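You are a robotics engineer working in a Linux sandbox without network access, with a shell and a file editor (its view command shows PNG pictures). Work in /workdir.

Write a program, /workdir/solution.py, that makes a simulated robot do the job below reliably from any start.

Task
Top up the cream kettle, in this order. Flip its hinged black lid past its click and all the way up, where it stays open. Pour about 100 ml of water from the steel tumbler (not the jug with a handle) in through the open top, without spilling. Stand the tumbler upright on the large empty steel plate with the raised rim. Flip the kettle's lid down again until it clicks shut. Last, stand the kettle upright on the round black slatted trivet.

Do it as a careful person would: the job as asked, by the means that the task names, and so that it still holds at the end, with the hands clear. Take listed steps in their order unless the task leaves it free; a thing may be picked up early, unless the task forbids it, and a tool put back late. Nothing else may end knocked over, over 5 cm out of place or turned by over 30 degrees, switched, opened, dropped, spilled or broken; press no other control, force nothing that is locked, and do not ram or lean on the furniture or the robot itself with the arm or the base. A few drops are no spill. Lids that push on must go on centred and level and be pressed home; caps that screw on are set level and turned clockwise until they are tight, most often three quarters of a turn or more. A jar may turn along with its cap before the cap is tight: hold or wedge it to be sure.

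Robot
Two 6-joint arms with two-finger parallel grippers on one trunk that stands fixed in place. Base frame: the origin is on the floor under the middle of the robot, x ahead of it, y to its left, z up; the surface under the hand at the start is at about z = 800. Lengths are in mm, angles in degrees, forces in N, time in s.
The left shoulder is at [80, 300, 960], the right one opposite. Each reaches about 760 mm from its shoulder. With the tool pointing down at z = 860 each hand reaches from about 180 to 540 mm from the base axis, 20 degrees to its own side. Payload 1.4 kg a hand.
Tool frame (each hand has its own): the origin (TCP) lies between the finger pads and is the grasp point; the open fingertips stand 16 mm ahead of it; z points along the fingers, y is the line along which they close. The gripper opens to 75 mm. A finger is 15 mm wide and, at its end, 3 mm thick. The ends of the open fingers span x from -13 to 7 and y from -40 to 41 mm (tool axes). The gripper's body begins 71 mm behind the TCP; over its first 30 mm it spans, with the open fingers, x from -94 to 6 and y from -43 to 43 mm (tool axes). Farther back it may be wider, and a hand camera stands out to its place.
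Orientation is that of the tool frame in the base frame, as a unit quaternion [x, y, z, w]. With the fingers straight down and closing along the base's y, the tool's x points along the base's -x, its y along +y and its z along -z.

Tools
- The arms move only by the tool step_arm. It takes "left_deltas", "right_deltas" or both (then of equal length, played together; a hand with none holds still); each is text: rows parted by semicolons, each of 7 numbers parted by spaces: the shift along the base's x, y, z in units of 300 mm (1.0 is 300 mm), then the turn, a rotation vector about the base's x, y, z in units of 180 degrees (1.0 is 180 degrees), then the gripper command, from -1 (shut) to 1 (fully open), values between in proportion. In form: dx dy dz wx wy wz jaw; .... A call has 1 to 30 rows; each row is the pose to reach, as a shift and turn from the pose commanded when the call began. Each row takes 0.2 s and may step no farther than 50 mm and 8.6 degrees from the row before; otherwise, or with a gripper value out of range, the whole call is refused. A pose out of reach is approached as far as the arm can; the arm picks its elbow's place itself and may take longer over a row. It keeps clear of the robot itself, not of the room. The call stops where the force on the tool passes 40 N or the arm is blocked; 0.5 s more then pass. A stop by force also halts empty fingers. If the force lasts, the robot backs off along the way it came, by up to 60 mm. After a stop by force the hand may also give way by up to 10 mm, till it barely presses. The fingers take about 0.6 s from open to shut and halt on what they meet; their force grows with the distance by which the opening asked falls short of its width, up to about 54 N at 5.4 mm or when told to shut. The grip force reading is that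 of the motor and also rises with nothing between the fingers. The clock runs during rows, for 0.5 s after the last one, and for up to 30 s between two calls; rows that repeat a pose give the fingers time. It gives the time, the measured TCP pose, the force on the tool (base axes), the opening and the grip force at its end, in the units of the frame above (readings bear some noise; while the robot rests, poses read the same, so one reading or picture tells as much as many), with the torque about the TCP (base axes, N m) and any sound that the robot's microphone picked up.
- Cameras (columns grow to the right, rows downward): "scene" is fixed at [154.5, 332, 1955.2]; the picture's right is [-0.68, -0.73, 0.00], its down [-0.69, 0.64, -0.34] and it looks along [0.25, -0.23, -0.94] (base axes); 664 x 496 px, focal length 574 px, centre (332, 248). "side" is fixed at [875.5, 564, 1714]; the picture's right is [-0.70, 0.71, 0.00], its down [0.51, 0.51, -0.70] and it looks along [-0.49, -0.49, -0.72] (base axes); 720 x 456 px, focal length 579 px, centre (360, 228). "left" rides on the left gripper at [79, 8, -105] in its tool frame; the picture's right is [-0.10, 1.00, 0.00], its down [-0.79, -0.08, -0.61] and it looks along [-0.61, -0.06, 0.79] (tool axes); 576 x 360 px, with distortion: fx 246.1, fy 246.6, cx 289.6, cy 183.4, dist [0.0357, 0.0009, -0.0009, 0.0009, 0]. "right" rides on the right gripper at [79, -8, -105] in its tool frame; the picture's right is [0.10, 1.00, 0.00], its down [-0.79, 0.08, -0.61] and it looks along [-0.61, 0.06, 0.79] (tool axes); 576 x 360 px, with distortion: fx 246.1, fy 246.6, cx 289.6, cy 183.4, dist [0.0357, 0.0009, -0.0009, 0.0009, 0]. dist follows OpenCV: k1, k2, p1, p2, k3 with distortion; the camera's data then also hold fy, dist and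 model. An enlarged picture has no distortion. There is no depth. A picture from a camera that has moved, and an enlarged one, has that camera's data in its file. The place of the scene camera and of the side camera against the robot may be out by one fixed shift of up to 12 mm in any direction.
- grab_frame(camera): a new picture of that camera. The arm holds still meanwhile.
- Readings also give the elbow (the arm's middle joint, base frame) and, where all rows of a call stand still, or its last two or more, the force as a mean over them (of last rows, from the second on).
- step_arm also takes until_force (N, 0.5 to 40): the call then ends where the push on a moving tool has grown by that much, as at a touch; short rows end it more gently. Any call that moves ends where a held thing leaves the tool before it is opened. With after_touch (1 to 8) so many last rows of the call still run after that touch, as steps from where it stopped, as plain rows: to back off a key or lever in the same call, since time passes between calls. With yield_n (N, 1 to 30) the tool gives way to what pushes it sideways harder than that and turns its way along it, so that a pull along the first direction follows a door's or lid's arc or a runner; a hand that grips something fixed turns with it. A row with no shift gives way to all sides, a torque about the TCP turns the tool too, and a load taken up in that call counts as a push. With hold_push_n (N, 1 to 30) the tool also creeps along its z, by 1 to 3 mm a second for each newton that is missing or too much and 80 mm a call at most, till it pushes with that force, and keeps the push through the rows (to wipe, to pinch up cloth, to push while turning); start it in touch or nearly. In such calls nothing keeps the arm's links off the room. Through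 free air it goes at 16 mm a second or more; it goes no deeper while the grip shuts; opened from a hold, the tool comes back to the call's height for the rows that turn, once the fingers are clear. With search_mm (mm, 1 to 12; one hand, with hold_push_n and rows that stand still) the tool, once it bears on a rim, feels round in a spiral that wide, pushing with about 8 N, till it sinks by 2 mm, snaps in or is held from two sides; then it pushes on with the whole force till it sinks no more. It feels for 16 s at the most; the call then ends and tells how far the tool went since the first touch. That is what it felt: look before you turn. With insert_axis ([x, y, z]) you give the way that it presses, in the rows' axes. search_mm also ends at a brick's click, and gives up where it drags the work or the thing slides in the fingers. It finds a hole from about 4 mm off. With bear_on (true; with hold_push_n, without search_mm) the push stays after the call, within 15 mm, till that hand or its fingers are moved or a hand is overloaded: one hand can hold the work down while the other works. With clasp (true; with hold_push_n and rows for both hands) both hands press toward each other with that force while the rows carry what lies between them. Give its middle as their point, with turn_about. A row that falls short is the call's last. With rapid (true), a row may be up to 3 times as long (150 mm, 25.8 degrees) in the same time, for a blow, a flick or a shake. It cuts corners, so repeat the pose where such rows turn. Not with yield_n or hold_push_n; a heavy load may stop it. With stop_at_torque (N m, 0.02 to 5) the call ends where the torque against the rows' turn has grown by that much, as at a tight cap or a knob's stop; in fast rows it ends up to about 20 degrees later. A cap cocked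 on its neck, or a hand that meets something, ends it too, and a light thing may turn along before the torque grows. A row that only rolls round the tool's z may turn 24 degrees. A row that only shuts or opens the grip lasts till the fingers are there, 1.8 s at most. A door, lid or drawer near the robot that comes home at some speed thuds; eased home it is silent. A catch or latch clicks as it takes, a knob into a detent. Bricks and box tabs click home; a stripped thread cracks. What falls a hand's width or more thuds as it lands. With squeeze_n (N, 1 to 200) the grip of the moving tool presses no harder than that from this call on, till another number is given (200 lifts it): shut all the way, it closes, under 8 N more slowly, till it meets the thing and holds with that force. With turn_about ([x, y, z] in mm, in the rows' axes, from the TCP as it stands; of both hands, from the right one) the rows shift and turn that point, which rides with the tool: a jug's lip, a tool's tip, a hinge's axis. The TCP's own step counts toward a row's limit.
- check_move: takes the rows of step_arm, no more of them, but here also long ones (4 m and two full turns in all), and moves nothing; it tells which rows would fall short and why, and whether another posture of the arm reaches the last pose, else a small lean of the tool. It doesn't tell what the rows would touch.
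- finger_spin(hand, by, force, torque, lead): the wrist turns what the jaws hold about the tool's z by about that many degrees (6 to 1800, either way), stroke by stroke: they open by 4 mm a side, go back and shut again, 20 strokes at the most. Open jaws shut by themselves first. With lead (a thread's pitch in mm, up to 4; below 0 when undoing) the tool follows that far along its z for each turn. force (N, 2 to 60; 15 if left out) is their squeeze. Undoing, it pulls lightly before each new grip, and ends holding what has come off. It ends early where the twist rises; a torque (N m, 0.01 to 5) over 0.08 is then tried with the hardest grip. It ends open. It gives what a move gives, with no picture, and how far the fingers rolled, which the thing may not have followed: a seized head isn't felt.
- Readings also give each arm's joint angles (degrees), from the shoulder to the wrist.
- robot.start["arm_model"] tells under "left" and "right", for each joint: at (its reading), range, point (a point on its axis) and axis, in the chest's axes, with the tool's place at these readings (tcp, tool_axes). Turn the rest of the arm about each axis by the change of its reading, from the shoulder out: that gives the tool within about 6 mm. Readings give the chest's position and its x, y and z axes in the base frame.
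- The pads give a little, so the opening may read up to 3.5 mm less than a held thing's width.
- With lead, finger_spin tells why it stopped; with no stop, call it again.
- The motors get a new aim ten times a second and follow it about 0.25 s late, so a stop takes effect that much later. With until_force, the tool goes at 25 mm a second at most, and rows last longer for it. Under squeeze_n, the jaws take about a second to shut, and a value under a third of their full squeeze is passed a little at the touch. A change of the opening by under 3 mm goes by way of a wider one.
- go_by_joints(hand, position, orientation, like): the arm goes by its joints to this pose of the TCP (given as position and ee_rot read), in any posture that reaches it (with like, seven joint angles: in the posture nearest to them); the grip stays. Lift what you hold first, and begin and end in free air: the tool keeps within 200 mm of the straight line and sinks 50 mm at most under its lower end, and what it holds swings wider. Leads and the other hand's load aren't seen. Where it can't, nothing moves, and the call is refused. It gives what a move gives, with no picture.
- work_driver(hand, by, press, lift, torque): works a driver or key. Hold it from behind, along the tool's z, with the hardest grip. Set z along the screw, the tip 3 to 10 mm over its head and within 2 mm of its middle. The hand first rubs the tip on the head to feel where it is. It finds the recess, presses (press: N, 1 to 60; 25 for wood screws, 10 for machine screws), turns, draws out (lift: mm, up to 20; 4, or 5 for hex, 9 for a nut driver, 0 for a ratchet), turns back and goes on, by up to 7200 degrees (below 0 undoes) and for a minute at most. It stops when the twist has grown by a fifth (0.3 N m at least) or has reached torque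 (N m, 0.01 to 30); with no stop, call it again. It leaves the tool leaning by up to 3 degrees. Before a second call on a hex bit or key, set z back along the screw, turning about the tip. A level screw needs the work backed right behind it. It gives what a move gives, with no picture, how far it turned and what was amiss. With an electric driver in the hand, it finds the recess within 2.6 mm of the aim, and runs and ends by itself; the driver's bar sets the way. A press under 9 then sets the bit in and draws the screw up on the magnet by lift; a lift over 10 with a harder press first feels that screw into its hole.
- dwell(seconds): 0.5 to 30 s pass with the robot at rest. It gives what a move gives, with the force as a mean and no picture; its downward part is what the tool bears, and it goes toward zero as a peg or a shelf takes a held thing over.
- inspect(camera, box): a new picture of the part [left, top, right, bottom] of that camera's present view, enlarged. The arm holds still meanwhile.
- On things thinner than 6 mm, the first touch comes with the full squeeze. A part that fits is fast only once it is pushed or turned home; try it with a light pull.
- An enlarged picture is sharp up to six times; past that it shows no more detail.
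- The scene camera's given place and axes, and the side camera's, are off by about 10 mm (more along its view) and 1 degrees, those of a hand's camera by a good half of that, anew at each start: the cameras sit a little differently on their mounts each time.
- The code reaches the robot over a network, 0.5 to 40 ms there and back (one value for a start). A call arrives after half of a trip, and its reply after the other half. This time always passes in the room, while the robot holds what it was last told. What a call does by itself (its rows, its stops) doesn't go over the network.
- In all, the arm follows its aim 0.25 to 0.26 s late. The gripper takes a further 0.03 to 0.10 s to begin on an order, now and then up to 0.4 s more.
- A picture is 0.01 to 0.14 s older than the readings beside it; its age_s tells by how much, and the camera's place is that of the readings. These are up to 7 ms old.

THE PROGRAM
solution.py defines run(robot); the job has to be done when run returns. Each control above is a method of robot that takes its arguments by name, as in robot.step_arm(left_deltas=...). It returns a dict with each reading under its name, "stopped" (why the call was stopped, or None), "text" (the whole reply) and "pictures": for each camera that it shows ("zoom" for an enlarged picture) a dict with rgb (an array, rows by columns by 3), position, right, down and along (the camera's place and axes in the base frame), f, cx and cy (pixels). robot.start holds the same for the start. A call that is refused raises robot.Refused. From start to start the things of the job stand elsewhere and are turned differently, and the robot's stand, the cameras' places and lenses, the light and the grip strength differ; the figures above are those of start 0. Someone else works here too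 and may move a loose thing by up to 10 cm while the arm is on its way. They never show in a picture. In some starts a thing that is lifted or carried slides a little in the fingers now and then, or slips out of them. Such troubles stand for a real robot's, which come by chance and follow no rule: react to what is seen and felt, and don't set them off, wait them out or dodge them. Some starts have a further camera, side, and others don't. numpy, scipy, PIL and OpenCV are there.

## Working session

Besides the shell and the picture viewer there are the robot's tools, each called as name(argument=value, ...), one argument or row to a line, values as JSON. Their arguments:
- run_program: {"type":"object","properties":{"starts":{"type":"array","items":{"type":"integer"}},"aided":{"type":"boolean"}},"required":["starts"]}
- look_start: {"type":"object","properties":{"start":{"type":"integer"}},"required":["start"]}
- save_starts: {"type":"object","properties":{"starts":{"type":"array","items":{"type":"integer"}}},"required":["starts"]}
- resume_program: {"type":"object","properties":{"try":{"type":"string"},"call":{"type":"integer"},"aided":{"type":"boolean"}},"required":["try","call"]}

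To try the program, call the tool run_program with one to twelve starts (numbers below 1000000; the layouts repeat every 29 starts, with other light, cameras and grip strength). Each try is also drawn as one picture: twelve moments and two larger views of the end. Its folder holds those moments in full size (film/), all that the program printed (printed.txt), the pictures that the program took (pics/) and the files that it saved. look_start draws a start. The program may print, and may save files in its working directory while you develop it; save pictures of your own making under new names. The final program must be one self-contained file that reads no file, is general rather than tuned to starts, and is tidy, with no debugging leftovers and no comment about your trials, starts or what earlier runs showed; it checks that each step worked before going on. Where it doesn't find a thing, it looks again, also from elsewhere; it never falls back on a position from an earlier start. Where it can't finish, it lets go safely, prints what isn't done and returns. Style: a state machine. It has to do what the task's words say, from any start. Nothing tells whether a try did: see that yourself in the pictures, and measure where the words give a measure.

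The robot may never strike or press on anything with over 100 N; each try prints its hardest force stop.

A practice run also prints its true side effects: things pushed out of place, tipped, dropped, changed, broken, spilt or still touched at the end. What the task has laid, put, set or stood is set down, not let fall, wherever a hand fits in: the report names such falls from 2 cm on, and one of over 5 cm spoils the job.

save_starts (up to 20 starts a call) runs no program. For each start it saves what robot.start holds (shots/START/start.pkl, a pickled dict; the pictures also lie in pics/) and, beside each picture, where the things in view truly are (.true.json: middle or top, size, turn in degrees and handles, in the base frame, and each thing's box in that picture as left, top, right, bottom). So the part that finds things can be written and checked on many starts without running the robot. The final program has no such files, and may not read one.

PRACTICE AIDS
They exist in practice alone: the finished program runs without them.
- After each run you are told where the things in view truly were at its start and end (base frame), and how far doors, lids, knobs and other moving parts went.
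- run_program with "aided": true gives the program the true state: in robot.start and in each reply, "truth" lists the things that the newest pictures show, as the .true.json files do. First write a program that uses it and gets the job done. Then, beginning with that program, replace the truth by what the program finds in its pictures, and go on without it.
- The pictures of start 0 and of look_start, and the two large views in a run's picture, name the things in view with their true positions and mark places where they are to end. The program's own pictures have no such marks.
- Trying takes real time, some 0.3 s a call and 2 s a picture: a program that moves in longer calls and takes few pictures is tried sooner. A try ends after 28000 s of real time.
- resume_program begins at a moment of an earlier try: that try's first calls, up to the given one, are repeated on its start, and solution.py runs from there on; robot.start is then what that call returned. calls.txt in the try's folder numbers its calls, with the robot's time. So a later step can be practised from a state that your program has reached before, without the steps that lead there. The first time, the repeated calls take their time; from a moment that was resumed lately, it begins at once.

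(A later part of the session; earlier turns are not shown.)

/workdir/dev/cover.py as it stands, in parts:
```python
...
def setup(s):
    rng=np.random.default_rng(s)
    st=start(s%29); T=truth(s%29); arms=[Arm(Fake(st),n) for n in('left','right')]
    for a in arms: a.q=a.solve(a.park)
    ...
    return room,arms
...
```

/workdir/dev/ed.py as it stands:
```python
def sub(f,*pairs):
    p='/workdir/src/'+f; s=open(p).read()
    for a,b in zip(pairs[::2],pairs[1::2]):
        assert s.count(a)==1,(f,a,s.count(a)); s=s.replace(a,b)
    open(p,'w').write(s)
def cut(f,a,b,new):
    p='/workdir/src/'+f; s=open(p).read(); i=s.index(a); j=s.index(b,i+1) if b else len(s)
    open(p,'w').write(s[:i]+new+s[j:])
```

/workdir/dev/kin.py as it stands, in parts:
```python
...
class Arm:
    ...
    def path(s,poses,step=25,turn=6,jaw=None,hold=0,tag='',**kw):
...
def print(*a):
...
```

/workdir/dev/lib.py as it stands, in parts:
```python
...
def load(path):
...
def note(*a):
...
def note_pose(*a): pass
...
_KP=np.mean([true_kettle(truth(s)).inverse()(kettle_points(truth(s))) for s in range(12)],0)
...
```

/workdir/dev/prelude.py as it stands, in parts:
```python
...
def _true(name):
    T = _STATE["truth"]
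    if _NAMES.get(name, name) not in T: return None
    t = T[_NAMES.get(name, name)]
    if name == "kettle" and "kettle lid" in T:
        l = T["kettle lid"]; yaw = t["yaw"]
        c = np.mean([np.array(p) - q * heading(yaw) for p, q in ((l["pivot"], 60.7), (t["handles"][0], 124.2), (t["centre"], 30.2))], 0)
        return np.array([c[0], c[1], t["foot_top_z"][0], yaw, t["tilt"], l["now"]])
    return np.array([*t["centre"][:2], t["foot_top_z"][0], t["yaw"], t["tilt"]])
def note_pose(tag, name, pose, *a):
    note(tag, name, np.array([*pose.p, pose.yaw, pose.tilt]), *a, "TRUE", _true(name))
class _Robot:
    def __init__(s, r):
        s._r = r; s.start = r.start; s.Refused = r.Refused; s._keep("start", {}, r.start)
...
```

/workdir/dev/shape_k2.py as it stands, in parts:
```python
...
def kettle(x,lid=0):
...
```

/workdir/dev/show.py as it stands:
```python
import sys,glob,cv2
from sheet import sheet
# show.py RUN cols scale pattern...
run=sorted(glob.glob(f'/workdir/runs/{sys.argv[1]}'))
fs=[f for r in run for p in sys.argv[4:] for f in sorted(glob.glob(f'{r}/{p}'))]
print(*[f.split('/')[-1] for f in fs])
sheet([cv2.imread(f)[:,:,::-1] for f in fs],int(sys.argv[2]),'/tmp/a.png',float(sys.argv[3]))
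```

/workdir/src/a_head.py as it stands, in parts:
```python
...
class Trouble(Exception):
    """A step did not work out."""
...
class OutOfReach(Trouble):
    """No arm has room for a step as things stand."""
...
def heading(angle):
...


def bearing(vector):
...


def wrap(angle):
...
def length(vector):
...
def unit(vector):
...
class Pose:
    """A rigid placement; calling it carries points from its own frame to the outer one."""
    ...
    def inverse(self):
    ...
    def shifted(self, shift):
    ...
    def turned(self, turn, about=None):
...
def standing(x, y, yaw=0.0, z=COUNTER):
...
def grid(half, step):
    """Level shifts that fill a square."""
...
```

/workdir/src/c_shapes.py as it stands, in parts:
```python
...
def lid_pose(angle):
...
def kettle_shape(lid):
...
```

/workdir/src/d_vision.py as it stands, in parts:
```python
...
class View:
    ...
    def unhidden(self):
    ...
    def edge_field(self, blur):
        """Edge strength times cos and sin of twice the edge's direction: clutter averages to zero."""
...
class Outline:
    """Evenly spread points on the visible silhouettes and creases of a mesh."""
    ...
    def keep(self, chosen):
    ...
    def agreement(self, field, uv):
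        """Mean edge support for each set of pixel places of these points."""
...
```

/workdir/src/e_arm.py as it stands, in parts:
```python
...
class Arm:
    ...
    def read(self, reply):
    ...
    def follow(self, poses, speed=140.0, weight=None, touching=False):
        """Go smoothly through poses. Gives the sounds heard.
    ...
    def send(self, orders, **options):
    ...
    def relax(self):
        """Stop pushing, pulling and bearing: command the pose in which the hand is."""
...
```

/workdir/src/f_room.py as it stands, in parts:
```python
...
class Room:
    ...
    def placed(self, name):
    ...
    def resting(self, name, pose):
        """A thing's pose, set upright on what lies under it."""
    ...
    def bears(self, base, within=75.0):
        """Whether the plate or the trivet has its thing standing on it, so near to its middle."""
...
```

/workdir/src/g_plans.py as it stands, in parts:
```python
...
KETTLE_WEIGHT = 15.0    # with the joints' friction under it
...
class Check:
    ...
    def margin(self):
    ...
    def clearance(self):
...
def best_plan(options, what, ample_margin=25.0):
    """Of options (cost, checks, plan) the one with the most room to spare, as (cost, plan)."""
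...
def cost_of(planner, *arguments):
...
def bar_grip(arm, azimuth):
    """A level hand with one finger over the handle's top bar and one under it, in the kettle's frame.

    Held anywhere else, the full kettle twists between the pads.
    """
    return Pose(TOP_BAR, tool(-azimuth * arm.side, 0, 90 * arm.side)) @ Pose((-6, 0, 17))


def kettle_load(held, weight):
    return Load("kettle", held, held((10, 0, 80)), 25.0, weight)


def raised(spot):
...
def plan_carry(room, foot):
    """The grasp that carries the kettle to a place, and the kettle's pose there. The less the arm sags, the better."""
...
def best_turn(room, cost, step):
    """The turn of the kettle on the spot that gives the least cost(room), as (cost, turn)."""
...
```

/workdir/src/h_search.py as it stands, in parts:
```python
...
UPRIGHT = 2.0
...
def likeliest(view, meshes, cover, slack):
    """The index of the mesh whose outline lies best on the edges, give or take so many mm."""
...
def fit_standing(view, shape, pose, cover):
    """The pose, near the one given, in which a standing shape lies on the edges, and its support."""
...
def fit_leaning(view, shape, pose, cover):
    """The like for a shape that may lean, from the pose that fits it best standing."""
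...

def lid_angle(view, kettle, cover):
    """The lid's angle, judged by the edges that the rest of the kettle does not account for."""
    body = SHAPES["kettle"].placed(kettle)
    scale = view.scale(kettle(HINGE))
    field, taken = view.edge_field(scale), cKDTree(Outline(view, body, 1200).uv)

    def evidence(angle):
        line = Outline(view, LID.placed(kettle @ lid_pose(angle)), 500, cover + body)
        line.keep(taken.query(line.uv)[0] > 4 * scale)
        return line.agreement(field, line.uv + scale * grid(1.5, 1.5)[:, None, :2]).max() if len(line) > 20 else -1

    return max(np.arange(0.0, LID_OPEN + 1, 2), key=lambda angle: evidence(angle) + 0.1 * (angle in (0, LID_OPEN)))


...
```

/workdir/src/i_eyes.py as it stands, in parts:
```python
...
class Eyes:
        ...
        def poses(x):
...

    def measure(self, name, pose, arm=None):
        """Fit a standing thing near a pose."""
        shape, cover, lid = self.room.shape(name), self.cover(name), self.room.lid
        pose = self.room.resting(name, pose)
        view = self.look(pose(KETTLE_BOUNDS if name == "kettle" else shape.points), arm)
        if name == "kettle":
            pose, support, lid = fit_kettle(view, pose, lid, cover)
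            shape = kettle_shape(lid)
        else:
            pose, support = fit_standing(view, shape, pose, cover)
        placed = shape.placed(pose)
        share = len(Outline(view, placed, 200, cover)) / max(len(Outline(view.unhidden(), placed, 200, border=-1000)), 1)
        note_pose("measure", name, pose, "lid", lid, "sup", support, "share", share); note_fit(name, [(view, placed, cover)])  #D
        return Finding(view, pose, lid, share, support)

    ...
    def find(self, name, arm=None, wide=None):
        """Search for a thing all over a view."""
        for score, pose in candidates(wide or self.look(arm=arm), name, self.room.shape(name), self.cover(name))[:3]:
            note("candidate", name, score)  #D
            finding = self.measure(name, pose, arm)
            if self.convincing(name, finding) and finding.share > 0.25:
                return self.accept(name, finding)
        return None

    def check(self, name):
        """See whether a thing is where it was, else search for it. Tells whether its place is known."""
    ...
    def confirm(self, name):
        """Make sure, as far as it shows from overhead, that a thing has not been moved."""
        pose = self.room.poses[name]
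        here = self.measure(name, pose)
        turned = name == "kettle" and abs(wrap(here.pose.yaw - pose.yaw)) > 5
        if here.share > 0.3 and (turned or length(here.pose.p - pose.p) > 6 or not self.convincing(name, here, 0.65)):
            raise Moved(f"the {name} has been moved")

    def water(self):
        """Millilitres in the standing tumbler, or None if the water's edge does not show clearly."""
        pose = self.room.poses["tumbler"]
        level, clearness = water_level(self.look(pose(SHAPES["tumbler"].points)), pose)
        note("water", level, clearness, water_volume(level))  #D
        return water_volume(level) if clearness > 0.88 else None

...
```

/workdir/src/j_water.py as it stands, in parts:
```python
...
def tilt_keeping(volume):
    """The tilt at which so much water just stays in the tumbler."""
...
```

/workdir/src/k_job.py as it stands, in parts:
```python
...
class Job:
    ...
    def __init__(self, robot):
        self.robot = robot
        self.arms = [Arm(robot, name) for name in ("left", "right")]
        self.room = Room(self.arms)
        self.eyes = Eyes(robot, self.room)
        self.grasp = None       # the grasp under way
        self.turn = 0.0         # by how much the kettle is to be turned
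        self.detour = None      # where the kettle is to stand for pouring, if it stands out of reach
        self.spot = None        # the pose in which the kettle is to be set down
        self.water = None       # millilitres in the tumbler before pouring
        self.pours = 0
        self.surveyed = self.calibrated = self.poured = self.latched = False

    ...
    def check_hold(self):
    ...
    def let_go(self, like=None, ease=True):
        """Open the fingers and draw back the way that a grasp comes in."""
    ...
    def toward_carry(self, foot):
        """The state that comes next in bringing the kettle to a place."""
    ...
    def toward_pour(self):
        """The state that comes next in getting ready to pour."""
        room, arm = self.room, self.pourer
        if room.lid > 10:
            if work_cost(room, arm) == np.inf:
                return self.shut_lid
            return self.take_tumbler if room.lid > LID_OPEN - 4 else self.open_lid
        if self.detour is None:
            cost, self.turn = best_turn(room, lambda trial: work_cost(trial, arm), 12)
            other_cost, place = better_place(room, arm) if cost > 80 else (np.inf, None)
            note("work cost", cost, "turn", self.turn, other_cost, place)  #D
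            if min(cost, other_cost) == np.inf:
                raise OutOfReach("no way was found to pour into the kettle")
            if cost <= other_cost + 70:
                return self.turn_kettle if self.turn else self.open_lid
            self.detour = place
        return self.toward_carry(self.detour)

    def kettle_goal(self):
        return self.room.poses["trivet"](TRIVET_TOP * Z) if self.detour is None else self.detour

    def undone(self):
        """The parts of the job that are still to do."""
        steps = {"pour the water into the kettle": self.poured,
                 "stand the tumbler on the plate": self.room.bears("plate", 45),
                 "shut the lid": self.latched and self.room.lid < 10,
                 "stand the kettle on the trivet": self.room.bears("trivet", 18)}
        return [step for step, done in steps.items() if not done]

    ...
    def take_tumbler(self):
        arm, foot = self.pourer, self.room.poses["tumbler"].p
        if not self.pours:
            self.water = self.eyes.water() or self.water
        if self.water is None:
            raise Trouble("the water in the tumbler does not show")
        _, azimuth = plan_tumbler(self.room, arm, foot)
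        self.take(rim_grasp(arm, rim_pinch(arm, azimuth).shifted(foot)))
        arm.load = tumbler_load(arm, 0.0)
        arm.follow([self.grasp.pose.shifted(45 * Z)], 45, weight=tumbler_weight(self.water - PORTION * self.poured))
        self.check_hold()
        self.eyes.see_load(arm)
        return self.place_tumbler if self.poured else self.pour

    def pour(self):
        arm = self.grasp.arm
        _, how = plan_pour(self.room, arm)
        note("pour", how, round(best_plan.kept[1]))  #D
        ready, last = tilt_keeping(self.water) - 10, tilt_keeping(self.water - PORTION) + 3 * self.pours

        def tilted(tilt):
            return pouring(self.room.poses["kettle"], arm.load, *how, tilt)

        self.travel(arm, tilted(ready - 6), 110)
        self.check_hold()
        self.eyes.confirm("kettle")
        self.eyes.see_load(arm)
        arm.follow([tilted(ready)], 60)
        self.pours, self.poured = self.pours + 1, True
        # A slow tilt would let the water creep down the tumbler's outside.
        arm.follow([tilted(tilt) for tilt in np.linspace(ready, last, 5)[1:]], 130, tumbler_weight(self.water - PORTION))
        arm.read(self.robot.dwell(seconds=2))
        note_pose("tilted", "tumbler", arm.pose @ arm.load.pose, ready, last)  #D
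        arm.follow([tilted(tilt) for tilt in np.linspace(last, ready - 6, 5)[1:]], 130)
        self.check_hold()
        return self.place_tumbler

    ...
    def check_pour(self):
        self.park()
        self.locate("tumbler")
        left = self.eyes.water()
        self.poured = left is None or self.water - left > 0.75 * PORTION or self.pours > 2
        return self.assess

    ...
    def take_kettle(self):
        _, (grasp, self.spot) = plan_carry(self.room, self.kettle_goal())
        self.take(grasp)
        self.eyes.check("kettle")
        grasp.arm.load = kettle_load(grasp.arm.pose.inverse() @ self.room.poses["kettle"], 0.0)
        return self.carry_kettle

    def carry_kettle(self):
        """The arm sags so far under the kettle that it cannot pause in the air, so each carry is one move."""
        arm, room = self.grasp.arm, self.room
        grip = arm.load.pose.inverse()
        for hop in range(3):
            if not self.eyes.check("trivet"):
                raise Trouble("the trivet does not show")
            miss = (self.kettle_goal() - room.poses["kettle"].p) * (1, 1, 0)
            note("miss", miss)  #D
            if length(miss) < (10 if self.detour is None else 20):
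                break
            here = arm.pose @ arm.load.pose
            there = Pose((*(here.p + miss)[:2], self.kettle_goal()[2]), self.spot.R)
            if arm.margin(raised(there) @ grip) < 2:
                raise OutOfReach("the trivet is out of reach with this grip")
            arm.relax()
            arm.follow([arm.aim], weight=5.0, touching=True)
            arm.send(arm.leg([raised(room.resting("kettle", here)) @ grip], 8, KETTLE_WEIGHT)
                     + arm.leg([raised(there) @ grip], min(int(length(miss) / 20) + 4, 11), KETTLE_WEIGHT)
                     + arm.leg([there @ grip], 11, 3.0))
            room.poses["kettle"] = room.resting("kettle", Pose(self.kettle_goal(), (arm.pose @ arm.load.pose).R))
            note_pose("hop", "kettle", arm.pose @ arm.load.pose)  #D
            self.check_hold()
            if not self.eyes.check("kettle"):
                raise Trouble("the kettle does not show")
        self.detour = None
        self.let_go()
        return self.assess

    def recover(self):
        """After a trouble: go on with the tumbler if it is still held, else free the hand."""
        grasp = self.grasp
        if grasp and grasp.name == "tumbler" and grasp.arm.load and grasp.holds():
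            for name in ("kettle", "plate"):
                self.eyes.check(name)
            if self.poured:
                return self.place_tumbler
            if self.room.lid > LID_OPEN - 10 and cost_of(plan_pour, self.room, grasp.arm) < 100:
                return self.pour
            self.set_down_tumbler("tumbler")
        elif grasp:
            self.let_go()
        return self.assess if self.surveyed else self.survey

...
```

```bash
cd /workdir/dev; cat > /tmp/p.py <<'E'
from ed import *
cut('h_search.py','def lid_angle','','''def lid_angle(view, kettle, expected, cover):
    """The lid's angle, judged by the edges that the rest of the kettle does not account for."""
    body = SHAPES["kettle"].placed(kettle)
    scale = view.scale(kettle(HINGE))
    field, taken = view.edge_field(scale), cKDTree(Outline(view.unhidden(), body, 1200).uv)

    def evidence(angle):
        line = Outline(view, LID.placed(kettle @ lid_pose(angle)), 500, cover + body)
        line.keep(taken.query(line.uv)[0] > 4 * scale)
        if len(line) < 20:
            return 0.0
        seen = line.agreement(field, line.uv + scale * grid(1.5, 1.5)[:, None, :2]).max()
        return seen * len(line) / (len(line) + 15) + 0.1 * (angle in (0, LID_OPEN))

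    scores = {angle: evidence(angle) for angle in np.arange(0.0, LID_OPEN + 1, 2)}
    return max(scores, key=scores.get) if max(scores.values()) > 0.25 else expected


def fit_kettle(view, pose, lid, cover):
    """The kettle's pose, its support and its lid's angle."""
    def refit(pose, lid):
        pose, _ = fit_standing(view, kettle_shape(lid), pose, cover)
        lid = lid_angle(view, pose, lid, cover)
        return (*fit_standing(view, kettle_shape(lid), pose, cover), lid)

    pose, support, lid = refit(pose, lid)
    if support < 0.78:
        ways = [(pose.turned(yaw * Z), angle) for yaw in range(0, 360, 5) for angle in (0.0, LID_OPEN)]
        other = refit(*ways[likeliest(view, [kettle_shape(angle).placed(way) for way, angle in ways], cover, 2.5)])
        if other[1] > support + 0.05:
            pose, support, lid = other
    leaning, leaning_support = fit_leaning(view, kettle_shape(lid), pose, cover)
    note("lean", leaning.tilt, leaning_support - support) if leaning.tilt > 1 else None  #D
    if leaning.tilt > UPRIGHT and leaning_support > support + 0.04:
        return leaning, leaning_support, lid_angle(view, leaning, lid, cover)
    return pose, support, lid


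''')
sub('i_eyes.py','''        turned = name == "kettle" and abs(wrap(here.pose.yaw - pose.yaw)) > 5
''','''        turned = name == "kettle" and (abs(wrap(here.pose.yaw - pose.yaw)) > 5
                                       or here.share > 0.7 and abs(here.lid - self.room.lid) > 15)
''')
E
./py /tmp/p.py; for d in ../runs/02[34]*; do grep -A3 "===== pour" $d/log.txt | grep "measure" | sed -E 's/ +/ /g'| cut -c1-110; done; ./py show.py '024_start[08]' 3 0.8 f087_load* f085_k* f123_load* f121_k*
```

```text
[67 117s] measure kettle [519.4 19.9 800. -89.6 0. ] lid 82.4 sup 0.84 share 0.53 TRUE [519.3 19.4 800. -90. 0
[85 162s] measure kettle [507.6 -27.5 800. 149.3 0. ] lid -0.59 sup 0.88 share 0.25 TRUE [507.2 -29.7 800. -96
[228 467s] measure kettle [ 620.1 -82.6 800. -118.5 0. ] lid 0.11 sup 0.63 share 0.52 TRUE [620.1 -83.9 800. -
[305 623s] measure kettle [620.1 -82.6 800. -68.8 0. ] lid -0.03 sup 0.7 share 0.65 TRUE [620.1 -83.9 800. -68
[103 182s] measure kettle [ 510.3 -43.8 800. -149.2 0. ] lid 82.05 sup 0.82 share 0.61 TRUE [ 509.1 -44.1 800.
[165 304s] measure kettle [ 564. -110.7 800. -81.2 0. ] lid 82.07 sup 0.77 share 0.82 TRUE [ 564. -111.7 800. 
[85 155s] measure kettle [475.4 -56.7 800. -78.1 0. ] lid 1.91 sup 0.75 share 0.18 TRUE [475.3 -57.6 800. -79.
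[121 217s] measure kettle [507.1 -90.9 800. -76.6 0. ] lid 81.95 sup 0.78 share 0.95 TRUE [506.3 -91.4 800. -7
f087_load0.png f087_load1.png f085_kettle0.png f123_load0.png f123_load1.png f121_kettle0.png
```

View /tmp/a.png

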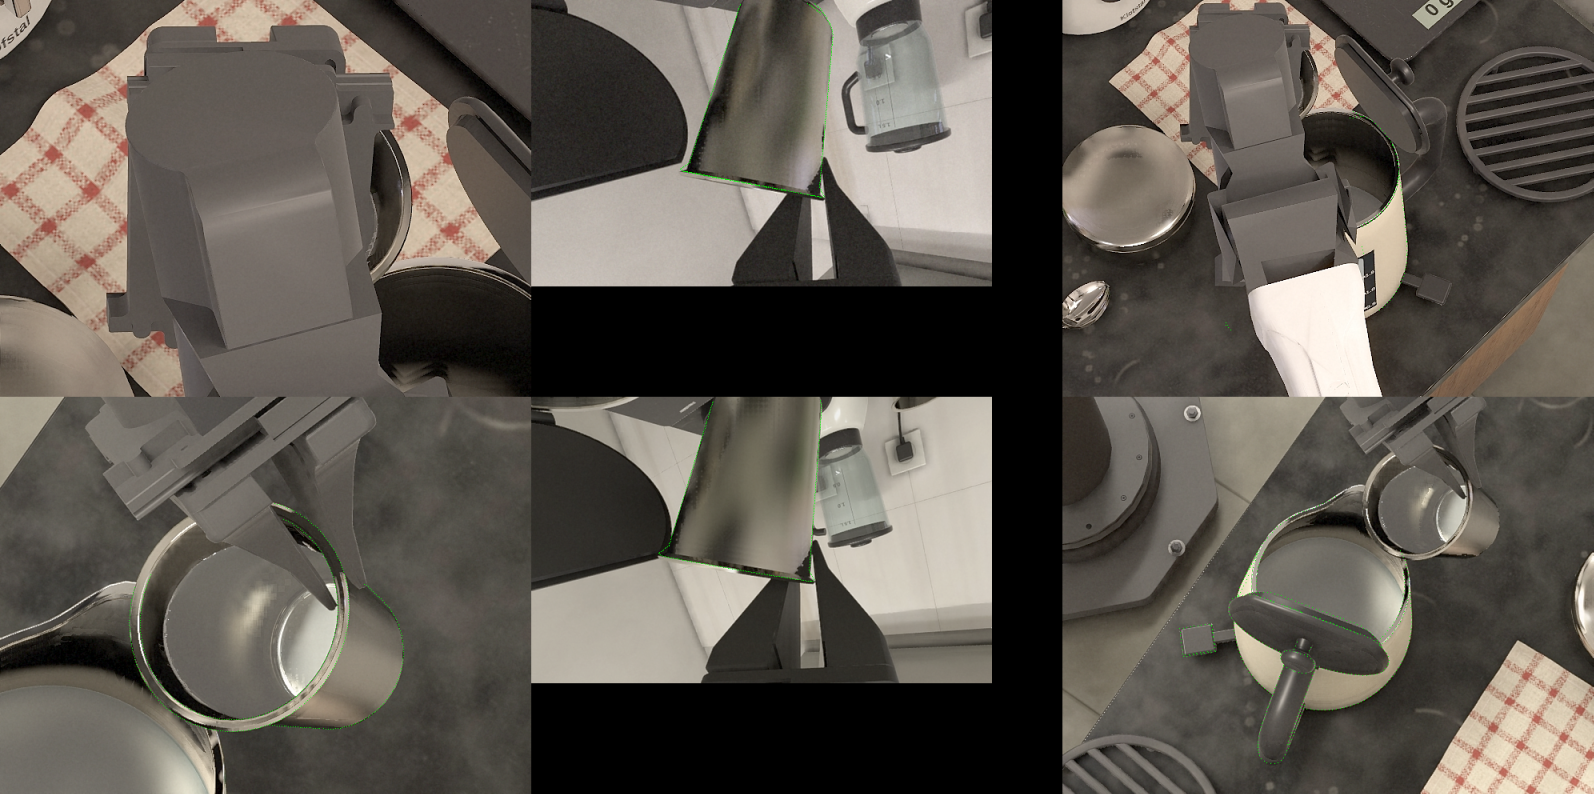

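```bash
cd /workdir/dev; cat > /tmp/p.py <<'E'
from ed import *
sub('h_search.py','''def fit_kettle(view, pose, lid, cover):
''','''def fit_kettle(view, pose, lid, cover, any_turn):
''','    if support < 0.78:','    if any_turn and support < 0.78:')
sub('i_eyes.py','def measure(self, name, pose, arm=None):','def measure(self, name, pose, arm=None, any_turn=False):',
 'fit_kettle(view, pose, lid, cover)','fit_kettle(view, pose, lid, cover, any_turn)',
 'self.measure(name, pose, arm)','self.measure(name, pose, arm, any_turn=True)',
 'if here.share > 0.3 and (turned','if here.share > 0.2 and (turned',
 '''    def water(self):
        """Millilitres in the standing tumbler, or None if the water's edge does not show clearly."""''',
 '''    def water(self, least_clearness):
        """Millilitres in the standing tumbler, or None if the water's edge does not show so clearly."""''',
 'clearness > 0.88','clearness > least_clearness')
sub('g_plans.py','90 * arm.side)) @ Pose((-6','94 * arm.side)) @ Pose((-6',
 "A level hand with one finger over the handle's top bar and one under it, in the kettle's frame.","A level hand with one pad flat on the handle's sloping top bar and one under it, in the kettle's frame.",
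 'held((10, 0, 80))','held((15, 0, 80))')
sub('k_job.py','self.eyes.water() or self.water','self.eyes.water(0.88) or self.water or self.eyes.water(0.6)',
 'left = self.eyes.water()','left = self.eyes.water(0.88)',
 'tilt_keeping(self.water - PORTION) + 3 * self.pours','tilt_keeping(self.water - PORTION) + 2 + 3 * self.pours',
 '''        self.water = None ''','''        self.balance = 0 * Z    # by how much its place is shifted so that the trivet does not tip
        self.water = None ''',
 '''        return self.room.poses["trivet"](TRIVET_TOP * Z) if self.detour is None else self.detour
''','''        """The kettle's next place. A foot of the trivet may hang over the counter's edge, so it is loaded inward."""
        trivet, plate = self.room.poses["trivet"], self.room.poses["plate"]
        inward = unit(unit(plate.p - trivet.p) + 0.5 * X)
        return trivet(TRIVET_TOP * Z) + 16 * inward + self.balance if self.detour is None else self.detour
''','self.room.bears("trivet", 18)','self.room.bears("trivet", 36) and self.room.poses["kettle"].tilt < UPRIGHT',
'''            return self.shut_lid
        return self.toward_carry(self.kettle_goal())''','''            return self.shut_lid
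        self.balance = self.balance - 7 * unit(self.room.poses["kettle"].R[:, 2] * (1, 1, 0))
        return self.toward_carry(self.kettle_goal())''')
cut('k_job.py','        self.eyes.check("kettle")\n        grasp.arm.load','    def recover','''        self.eyes.check("kettle")
        return self.carry_kettle

    def carry_kettle(self):
        """The arm sags so far under the kettle that it cannot pause in the air, so each hop is one move."""
        arm, room = self.grasp.arm, self.room
        for _ in range(3):
            if not self.eyes.check("trivet"):
                raise Trouble("the trivet does not show")
            here, there = room.poses["kettle"], Pose(self.kettle_goal(), self.spot.R)
            miss = length((there.p - here.p)[:2])
            note("miss", there.p - here.p)  #D
            if miss < (7 if self.detour is None else 20) and here.tilt < UPRIGHT:
                break
            grip = here.inverse() @ arm.pose
            arm.load = kettle_load(grip.inverse(), 0.0)
            if arm.margin(raised(there) @ grip) < 2:
                raise OutOfReach("the trivet is out of reach with this grip")
            arm.relax()
            arm.follow([arm.aim], weight=5.0, touching=True)
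            arm.send(arm.leg([raised(room.resting("kettle", here)) @ grip], 8, KETTLE_WEIGHT)
                     + arm.leg([raised(there) @ grip], min(int(miss / 20) + 4, 11), KETTLE_WEIGHT)
                     + arm.leg([there @ grip], 11, 3.0))
            room.poses["kettle"] = there
            note_pose("hop", "kettle", arm.pose @ arm.load.pose, "gap", arm.gap)  #D
            self.check_hold()
            if not self.eyes.check("kettle"):
                raise Trouble("the kettle does not show")
        self.detour = None
        self.let_go()
        return self.assess

''')
sub('k_job.py','''        self.balance = self.balance - 7 * unit(self.room.poses["kettle"].R[:, 2] * (1, 1, 0))
''','''        kettle = self.room.poses["kettle"]
        if kettle.tilt > UPRIGHT and length((kettle.p - self.kettle_goal())[:2]) < 12:
            self.balance = self.balance - 7 * heading(bearing(kettle.R[:, 2]))
''')
E
./py /tmp/p.py; python3 - <<'E'
p='/workdir/dev/prelude.py'; s=open(p).read()
import sys; sys.path.insert(0,'/workdir/dev')
import lib
a=s.index('        l = T["kettle lid"]; yaw'); b=s.index('    return np.array([*t["centre"][:2]')
s=s[:a]+'''        l = T["kettle lid"]; yaw = t["yaw"]
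        c = np.mean([np.array(p) - q * heading(yaw) for p, q in ((l["pivot"], 60.7), (t["handles"][0], 124.2), (t["centre"], 30.2))], 0)
        if abs(l["now"]) < 0.5 and l.get("handles"):
            K = np.array(%s)
            P = np.array([l['pivot'], t['handles'][0], l['handles'][0], l['centre'], np.array(l['pivot']) + 150 * np.array(l['axis']), np.array(l['pivot']) - 150 * np.array(l['axis'])], float)
            c = P.mean(0) - Rotation.align_vectors(P - P.mean(0), K - K.mean(0))[0].as_matrix() @ K.mean(0)
        return np.array([c[0], c[1], t["foot_top_z"][0], yaw, t["tilt"], l["now"]])
'''%lib._KP.round(1).tolist()+s[b:]
open(p,'w').write(s)
E
cat > /tmp/t.py <<'E'
from cover import *
def kept():
    w,c,ch=best_plan.kept; return '%s m%d c%d'%(ch[0].arm.name[0],min(k.margin() for k in ch),min(k.clearance() for k in ch))
for s in range(29):
    room,(L,R)=setup(s); K=room.poses['kettle']=standing(*room.poses['kettle'].p[:2],-80); room.poses['tumbler']=room.poses['plate'].shifted(5*Z)
    foot=room.poses['trivet'](18*Z)+(7,14,0); c,turn=best_turn(room,lambda r:cost_of(plan_carry,r,foot),6); room.poses['kettle']=K.turned(turn*Z)
    c,(g,spot)=plan_carry(room,foot); print(s,f'{-80+turn} {spot.yaw:.0f} [{c:.0f} {kept()}]',end='; ')
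E
./py /tmp/t.py; ./build.sh
```

```text
0 -38 -71 [79 r m12 c20]; 1 -44 -65 [102 r m12 c20]; 2 -38 -66 [77 r m12 c20]; 3 -26 -53 [96 r m13 c20]; 4 -38 -67 [86 r m14 c20]; 5 -80 -82 [113 r m10 c26]; 6 -38 -68 [91 r m14 c20]; 7 -38 -69 [85 r m13 c20]; 8 -44 -77 [75 r m11 c20]; 9 -62 -75 [94 r m11 c26]; 10 -38 -66 [100 r m14 c20]; 11 -32 -65 [90 r m14 c20]; 12 -44 -74 [77 r m12 c20]; 13 -44 -74 [78 r m12 c20]; 14 -38 -67 [80 r m12 c20]; 15 -32 -66 [78 r m11 c20]; 16 -32 -56 [91 r m10 c20]; 17 -38 -67 [95 r m15 c20]; 18 -32 -63 [78 r m10 c20]; 19 -32 -68 [74 r m12 c20]; 20 -50 -70 [99 r m13 c20]; 21 -38 -66 [90 r m10 c20]; 22 -32 -57 [97 r m14 c20]; 23 -32 -62 [81 r m12 c20]; 24 -32 -58 [86 r m13 c20]; 25 -32 -56 [101 r m15 c20]; 26 -32 -70 [82 r m13 c20]; 27 -44 -69 [85 r m12 c20]; 28 -38 -65 [73 r m14 c20]; 1870 solution.py
```

run_program(
  starts=[8,17,4,9,26,1],
  aided=true,
)

```text
start 8: the program ran to its end; ended at 661 s after 371 calls; force stops 0; side effects: none; picture: runs/026_start8/film.png
truly, at the start (base frame, mm): kettle lid middle [515.0, -101.0, 999.0], turned to -0.0 degrees (shut 0.0, open 82.0); steel tumbler middle [520.0, 111.0, 848.0], turned -91.0 degrees; kettle middle [524.0, -74.0, 898.0], turned 72.0 degrees; rimmed steel plate middle [467.0, 322.0, 811.0], turned 0.0 degrees; trivet middle [470.0, -345.0, 809.0], turned -5.0 degrees; kitchen scale tare button middle [679.0, -370.0, 819.0], slid to -0.0 (shut 0.0, open 2.0); spoon middle [682.0, 245.0, 809.0], turned -88.0 degrees; kettle switch middle [623.0, -80.0, 822.0], turned to -0.0 degrees (shut 0.0, open 14.0); noodle saucepan middle [749.0, 332.0, 846.0], turned -87.0 degrees; kitchen scale middle [765.0, -315.0, 809.0], turned -90.0 degrees; school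 tiffin box lid middle [735.0, 75.0, 852.0], turned -90.0 degrees; school tiffin box middle [735.0, 75.0, 828.0], turned -90.0 degrees; checked dish cloth middle [764.0, -107.0, 802.0], its own corners [[660.0, -5.0, 804.0], [662.0, -211.0, 801.0], [869.0, -207.0, 801.0], [865.0, -5.0, 801.0]], 100% lying open; fork middle [798.0, 215.0, 811.0], turned -90.0 degrees
truly, at the end (base frame, mm): kettle lid middle [473.0, -319.0, 1017.0], turned to -0.0 degrees (shut 0.0, open 82.0); steel tumbler middle [467.0, 325.0, 852.0], turned -69.0 degrees; kettle middle [485.0, -344.0, 916.0], turned -63.0 degrees; rimmed steel plate middle [467.0, 322.0, 811.0], turned 0.0 degrees; trivet middle [471.0, -345.0, 809.0], turned -5.0 degrees; kettle switch middle [410.0, -409.0, 840.0], turned to 0.0 degrees (shut 0.0, open 14.0)
truly, parts that move: kettle lid turns from 0 (shut) to 82 (open) degrees: -0 at the start, -0 to 82 on the way, -0 at the end; kitchen scale tare button slides from 0 (shut) to 2 (open) mm: -0 at the start, -0 to -0 on the way, -0 at the end; kettle switch turns from 0 (shut) to 14 (open) degrees: -0 at the start, -0 to -0 on the way, 0 at the end; blender speed dial turns from 0 (shut) to 120 (open) degrees: 0 at the start, 0 to 0 on the way, 0 at the end
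shut_lid: the kettle is not between the fingers
The kettle is topped up and stands on the trivet; the tumbler stands on the plate.

start 17: the program ran to its end; ended at 709 s after 310 calls; force stops 0; side effects: none; picture: runs/026_start17/film.png
truly, at the start (base frame, mm): kettle lid middle [519.0, -32.0, 999.0], turned to -0.0 degrees (shut 0.0, open 82.0); steel tumbler middle [496.0, 174.0, 848.0], turned -113.0 degrees; kettle middle [544.0, -20.0, 898.0], turned 26.0 degrees; rimmed steel plate middle [580.0, 350.0, 811.0], turned -90.0 degrees; trivet middle [593.0, -303.0, 809.0], turned -1.0 degrees; kettle switch middle [608.0, -97.0, 822.0], turned to -0.0 degrees (shut 0.0, open 14.0); kitchen scale tare button middle [729.0, -320.0, 819.0], slid to -0.0 (shut 0.0, open 2.0); spoon middle [732.0, 295.0, 809.0], turned -88.0 degrees; noodle saucepan middle [799.0, 382.0, 846.0], turned -87.0 degrees; kitchen scale middle [815.0, -265.0, 809.0], turned -90.0 degrees; school tiffin box lid middle [785.0, 125.0, 852.0], turned -90.0 degrees; school tiffin box middle [785.0, 125.0, 828.0], turned -90.0 degrees
truly, at the end (base frame, mm): kettle lid middle [616.0, -315.0, 1017.0], turned to -0.0 degrees (shut 0.0, open 82.0); steel tumbler middle [588.0, 343.0, 852.0], turned -88.0 degrees; kettle middle [624.0, -327.0, 913.0], turned -61.0 degrees; rimmed steel plate middle [580.0, 350.0, 811.0], turned -90.0 degrees; trivet middle [593.0, -304.0, 809.0], turned -1.0 degrees; kettle switch middle [547.0, -384.0, 833.0], turned to 0.0 degrees (shut 0.0, open 14.0)
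truly, parts that move: kettle lid turns from 0 (shut) to 82 (open) degrees: -0 at the start, -0 to 82 on the way, -0 at the end; kettle switch turns from 0 (shut) to 14 (open) degrees: -0 at the start, -0 to -0 on the way, 0 at the end; kitchen scale tare button slides from 0 (shut) to 2 (open) mm: -0 at the start, -0 to -0 on the way, -0 at the end; blender speed dial turns from 0 (shut) to 120 (open) degrees: 0 at the start, 0 to 0 on the way, 0 at the end
take_kettle: the kettle has been moved
take_kettle: the kettle has been moved
take_kettle: the kettle has been moved
take_kettle: the kettle has been moved
take_kettle: the kettle has been moved
take_kettle: the kettle has been moved
take_kettle: the kettle has been moved
take_kettle: the kettle has been moved
take_kettle: the kettle has been moved
take_kettle: the kettle has been moved
take_kettle: the kettle has been moved
Not done: stand the kettle on the trivet

start 4: the program ran to its end; ended at 613 s after 270 calls; force stops 0; side effects: none; picture: runs/026_start4/film.png
truly, at the start (base frame, mm): kettle lid middle [498.0, -42.0, 999.0], turned to -0.0 degrees (shut 0.0, open 82.0); steel tumbler middle [506.0, 196.0, 848.0], turned 99.0 degrees; kettle middle [526.0, -38.0, 898.0], turned 8.0 degrees; rimmed steel plate middle [547.0, 420.0, 811.0], turned -92.0 degrees; trivet middle [559.0, -300.0, 809.0], turned 95.0 degrees; kettle switch middle [564.0, -131.0, 822.0], turned to -0.0 degrees (shut 0.0, open 14.0); kitchen scale tare button middle [729.0, -320.0, 819.0], slid to -0.0 (shut 0.0, open 2.0); spoon middle [732.0, 295.0, 809.0], turned -88.0 degrees; noodle saucepan middle [799.0, 382.0, 846.0], turned -87.0 degrees; kitchen scale middle [815.0, -265.0, 809.0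], turned -90.0 degrees; school tiffin box lid middle [785.0, 125.0, 852.0], turned -90.0 degrees; school tiffin box middle [785.0, 125.0, 828.0], turned -90.0 degrees
truly, at the end (base frame, mm): kettle lid middle [577.0, -315.0, 1016.0], turned to -0.0 degrees (shut 0.0, open 82.0); steel tumbler middle [549.0, 421.0, 852.0], turned 124.0 degrees; kettle middle [583.0, -328.0, 913.0], turned -64.0 degrees; rimmed steel plate middle [547.0, 420.0, 811.0], turned -92.0 degrees; trivet middle [560.0, -302.0, 809.0], turned 94.0 degrees; kettle switch middle [502.0, -384.0, 835.0], turned to -0.0 degrees (shut 0.0, open 14.0)
truly, parts that move: kettle lid turns from 0 (shut) to 82 (open) degrees: -0 at the start, -0 to 82 on the way, -0 at the end; kettle switch turns from 0 (shut) to 14 (open) degrees: -0 at the start, -0 to -0 on the way, -0 at the end; kitchen scale tare button slides from 0 (shut) to 2 (open) mm: -0 at the start, -0 to -0 on the way, -0 at the end; top drawer slides from 0 (shut) to 475 (open) mm: 0 at the start, 0 to 0 on the way, 0 at the end; blender speed dial turns from 0 (shut) to 120 (open) degrees: 0 at the start, 0 to 0 on the way, 0 at the end
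take_kettle: the kettle has been moved
take_kettle: the kettle has been moved
take_kettle: the kettle has been moved
take_kettle: the kettle has been moved
take_kettle: the kettle has been moved
take_kettle: the kettle has been moved
take_kettle: the kettle has been moved
take_kettle: the kettle has been moved
take_kettle: the kettle has been moved
take_kettle: the kettle has been moved
take_kettle: the kettle has been moved
Not done: stand the kettle on the trivet

start 9: the program ran to its end; ended at 354 s after 210 calls; force stops 0; side effects: none; picture: runs/026_start9/film.png
truly, at the start (base frame, mm): kettle lid middle [501.0, -54.0, 999.0], turned to -0.0 degrees (shut 0.0, open 82.0); steel tumbler middle [574.0, 166.0, 848.0], turned -24.0 degrees; kettle middle [494.0, -27.0, 898.0], turned 107.0 degrees; rimmed steel plate middle [514.0, 406.0, 811.0], turned -2.0 degrees; trivet middle [462.0, -269.0, 809.0], turned -177.0 degrees; kitchen scale tare button middle [679.0, -320.0, 819.0], slid to -0.0 (shut 0.0, open 2.0); spoon middle [682.0, 295.0, 809.0], turned -88.0 degrees; kettle switch middle [580.0, 24.0, 822.0], turned to -0.0 degrees (shut 0.0, open 14.0); noodle saucepan middle [749.0, 382.0, 846.0], turned -87.0 degrees; kitchen scale middle [765.0, -265.0, 809.0], turned -90.0 degrees; school tiffin box lid middle [735.0, 125.0, 852.0], turned -90.0 degrees; school tiffin box middle [735.0, 125.0, 828.0], turned -90.0 degrees; fork middle [798.0, 265.0, 811.0], turned -90.0 degrees; checked dish cloth middle [764.0, -57.0, 802.0], its own corners [[660.0, 45.0, 804.0], [662.0, -161.0, 801.0], [869.0, -157.0, 801.0], [865.0, 45.0, 801.0]], 100% lying open
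truly, at the end (base frame, mm): kettle lid middle [471.0, -253.0, 1017.0], turned to -0.0 degrees (shut 0.0, open 82.0); steel tumbler middle [536.0, 411.0, 852.0], turned 60.0 degrees; kettle middle [480.0, -280.0, 916.0], turned -71.0 degrees; rimmed steel plate middle [514.0, 406.0, 811.0], turned -2.0 degrees; trivet middle [462.0, -269.0, 809.0], turned -177.0 degrees; kettle switch middle [396.0, -334.0, 840.0], turned to 0.0 degrees (shut 0.0, open 14.0)
truly, parts that move: kettle lid turns from 0 (shut) to 82 (open) degrees: -0 at the start, -0 to 82 on the way, -0 at the end; kitchen scale tare button slides from 0 (shut) to 2 (open) mm: -0 at the start, -0 to -0 on the way, -0 at the end; kettle switch turns from 0 (shut) to 14 (open) degrees: -0 at the start, -0 to -0 on the way, 0 at the end; blender speed dial turns from 0 (shut) to 120 (open) degrees: 0 at the start, 0 to 0 on the way, 0 at the end; top drawer slides from 0 (shut) to 475 (open) mm: 0 at the start, 0 to 0 on the way, 0 at the end; blender drive turns from 0 (shut) to 180 (open) degrees: 0 at the start, 0 to 0 on the way, 0 at the end
take_tumbler: the tumbler is not between the fingers
recover: the left arm was stopped: stopped in row 1 (left hand): the held thing left the tool; the commanded pose is now the measured one
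The kettle is topped up and stands on the trivet; the tumbler stands on the plate.

start 26: the program ran to its end; ended at 325 s after 191 calls; force stops 0; side effects: none; picture: runs/026_start26/film.png
truly, at the start (base frame, mm): kettle lid middle [502.0, 4.0, 999.0], turned to -0.0 degrees (shut 0.0, open 82.0); steel tumbler middle [459.0, 152.0, 848.0], turned 168.0 degrees; kettle middle [474.0, 5.0, 898.0], turned 180.0 degrees; rimmed steel plate middle [484.0, 340.0, 811.0], turned -174.0 degrees; trivet middle [492.0, -299.0, 809.0], turned 5.0 degrees; kettle switch middle [450.0, 102.0, 822.0], turned to -0.0 degrees (shut 0.0, open 14.0); kitchen scale tare button middle [679.0, -320.0, 819.0], slid to -0.0 (shut 0.0, open 2.0); spoon middle [682.0, 295.0, 809.0], turned -88.0 degrees; noodle saucepan middle [749.0, 382.0, 846.0], turned -87.0 degrees; kitchen scale middle [765.0, -265.0, 809.0], turned -90.0 degrees; school tiffin box lid middle [735.0, 125.0, 852.0], turned -90.0 degrees; school tiffin box middle [735.0, 125.0, 828.0], turned -90.0 degrees; fork middle [798.0, 265.0, 811.0], turned -90.0 degrees; checked dish cloth middle [764.0, -57.0, 802.0], its own corners [[660.0, 45.0, 804.0], [662.0, -161.0, 801.0], [869.0, -157.0, 801.0], [865.0, 45.0, 801.0]], 100% lying open
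truly, at the end (base frame, mm): kettle lid middle [498.0, -286.0, 1017.0], turned to -0.0 degrees (shut 0.0, open 82.0); steel tumbler middle [491.0, 335.0, 852.0], turned -157.0 degrees; kettle middle [509.0, -312.0, 916.0], turned -67.0 degrees; rimmed steel plate middle [484.0, 340.0, 811.0], turned -174.0 degrees; trivet middle [492.0, -299.0, 809.0], turned 5.0 degrees; kettle switch middle [429.0, -372.0, 840.0], turned to 0.0 degrees (shut 0.0, open 14.0)
truly, parts that move: kettle lid turns from 0 (shut) to 82 (open) degrees: -0 at the start, -0 to 82 on the way, -0 at the end; kettle switch turns from 0 (shut) to 14 (open) degrees: -0 at the start, -0 to -0 on the way, 0 at the end; kitchen scale tare button slides from 0 (shut) to 2 (open) mm: -0 at the start, -0 to -0 on the way, -0 at the end; blender speed dial turns from 0 (shut) to 120 (open) degrees: 0 at the start, 0 to 0 on the way, 0 at the end
The kettle is topped up and stands on the trivet; the tumbler stands on the plate.

start 1: the program ran to its end; ended at 258 s after 152 calls; force stops 0; side effects: none; picture: runs/026_start1/film.png
truly, at the start (base frame, mm): kettle lid middle [621.0, -83.0, 999.0], turned to -0.0 degrees (shut 0.0, open 82.0); steel tumbler middle [572.0, 65.0, 848.0], turned 28.0 degrees; kettle middle [620.0, -111.0, 898.0], turned -90.0 degrees; rimmed steel plate middle [543.0, 335.0, 811.0], turned 174.0 degrees; trivet middle [580.0, -310.0, 809.0], turned -90.0 degrees; kettle switch middle [523.0, -135.0, 822.0], turned to -0.0 degrees (shut 0.0, open 14.0); kitchen scale tare button middle [729.0, -370.0, 819.0], slid to -0.0 (shut 0.0, open 2.0); spoon middle [732.0, 245.0, 809.0], turned -88.0 degrees; noodle saucepan middle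 [799.0, 332.0, 846.0], turned -87.0 degrees; kitchen scale middle [815.0, -315.0, 809.0], turned -90.0 degrees; school tiffin box lid middle [785.0, 75.0, 852.0], turned -90.0 degrees
truly, at the end (base frame, mm): kettle lid middle [593.0, -303.0, 1017.0], turned to -0.0 degrees (shut 0.0, open 82.0); steel tumbler middle [544.0, 336.0, 852.0], turned 57.0 degrees; kettle middle [602.0, -329.0, 916.0], turned -71.0 degrees; rimmed steel plate middle [543.0, 335.0, 811.0], turned 173.0 degrees; trivet middle [580.0, -310.0, 809.0], turned -90.0 degrees; kettle switch middle [518.0, -383.0, 840.0], turned to 0.0 degrees (shut 0.0, open 14.0)
truly, parts that move: kettle lid turns from 0 (shut) to 82 (open) degrees: -0 at the start, -0 to 82 on the way, -0 at the end; kettle switch turns from 0 (shut) to 14 (open) degrees: -0 at the start, -0 to -0 on the way, 0 at the end; kitchen scale tare button slides from 0 (shut) to 2 (open) mm: -0 at the start, -0 to -0 on the way, -0 at the end; blender speed dial turns from 0 (shut) to 120 (open) degrees: 0 at the start, 0 to 0 on the way, 0 at the end; blender drive turns from 0 (shut) to 180 (open) degrees: 0 at the start, 0 to 0 on the way, 0 at the end; top drawer slides from 0 (shut) to 475 (open) mm: 0 at the start, 0 to 0 on the way, 0 at the end
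The kettle is topped up and stands on the trivet; the tumbler stands on the plate.
```

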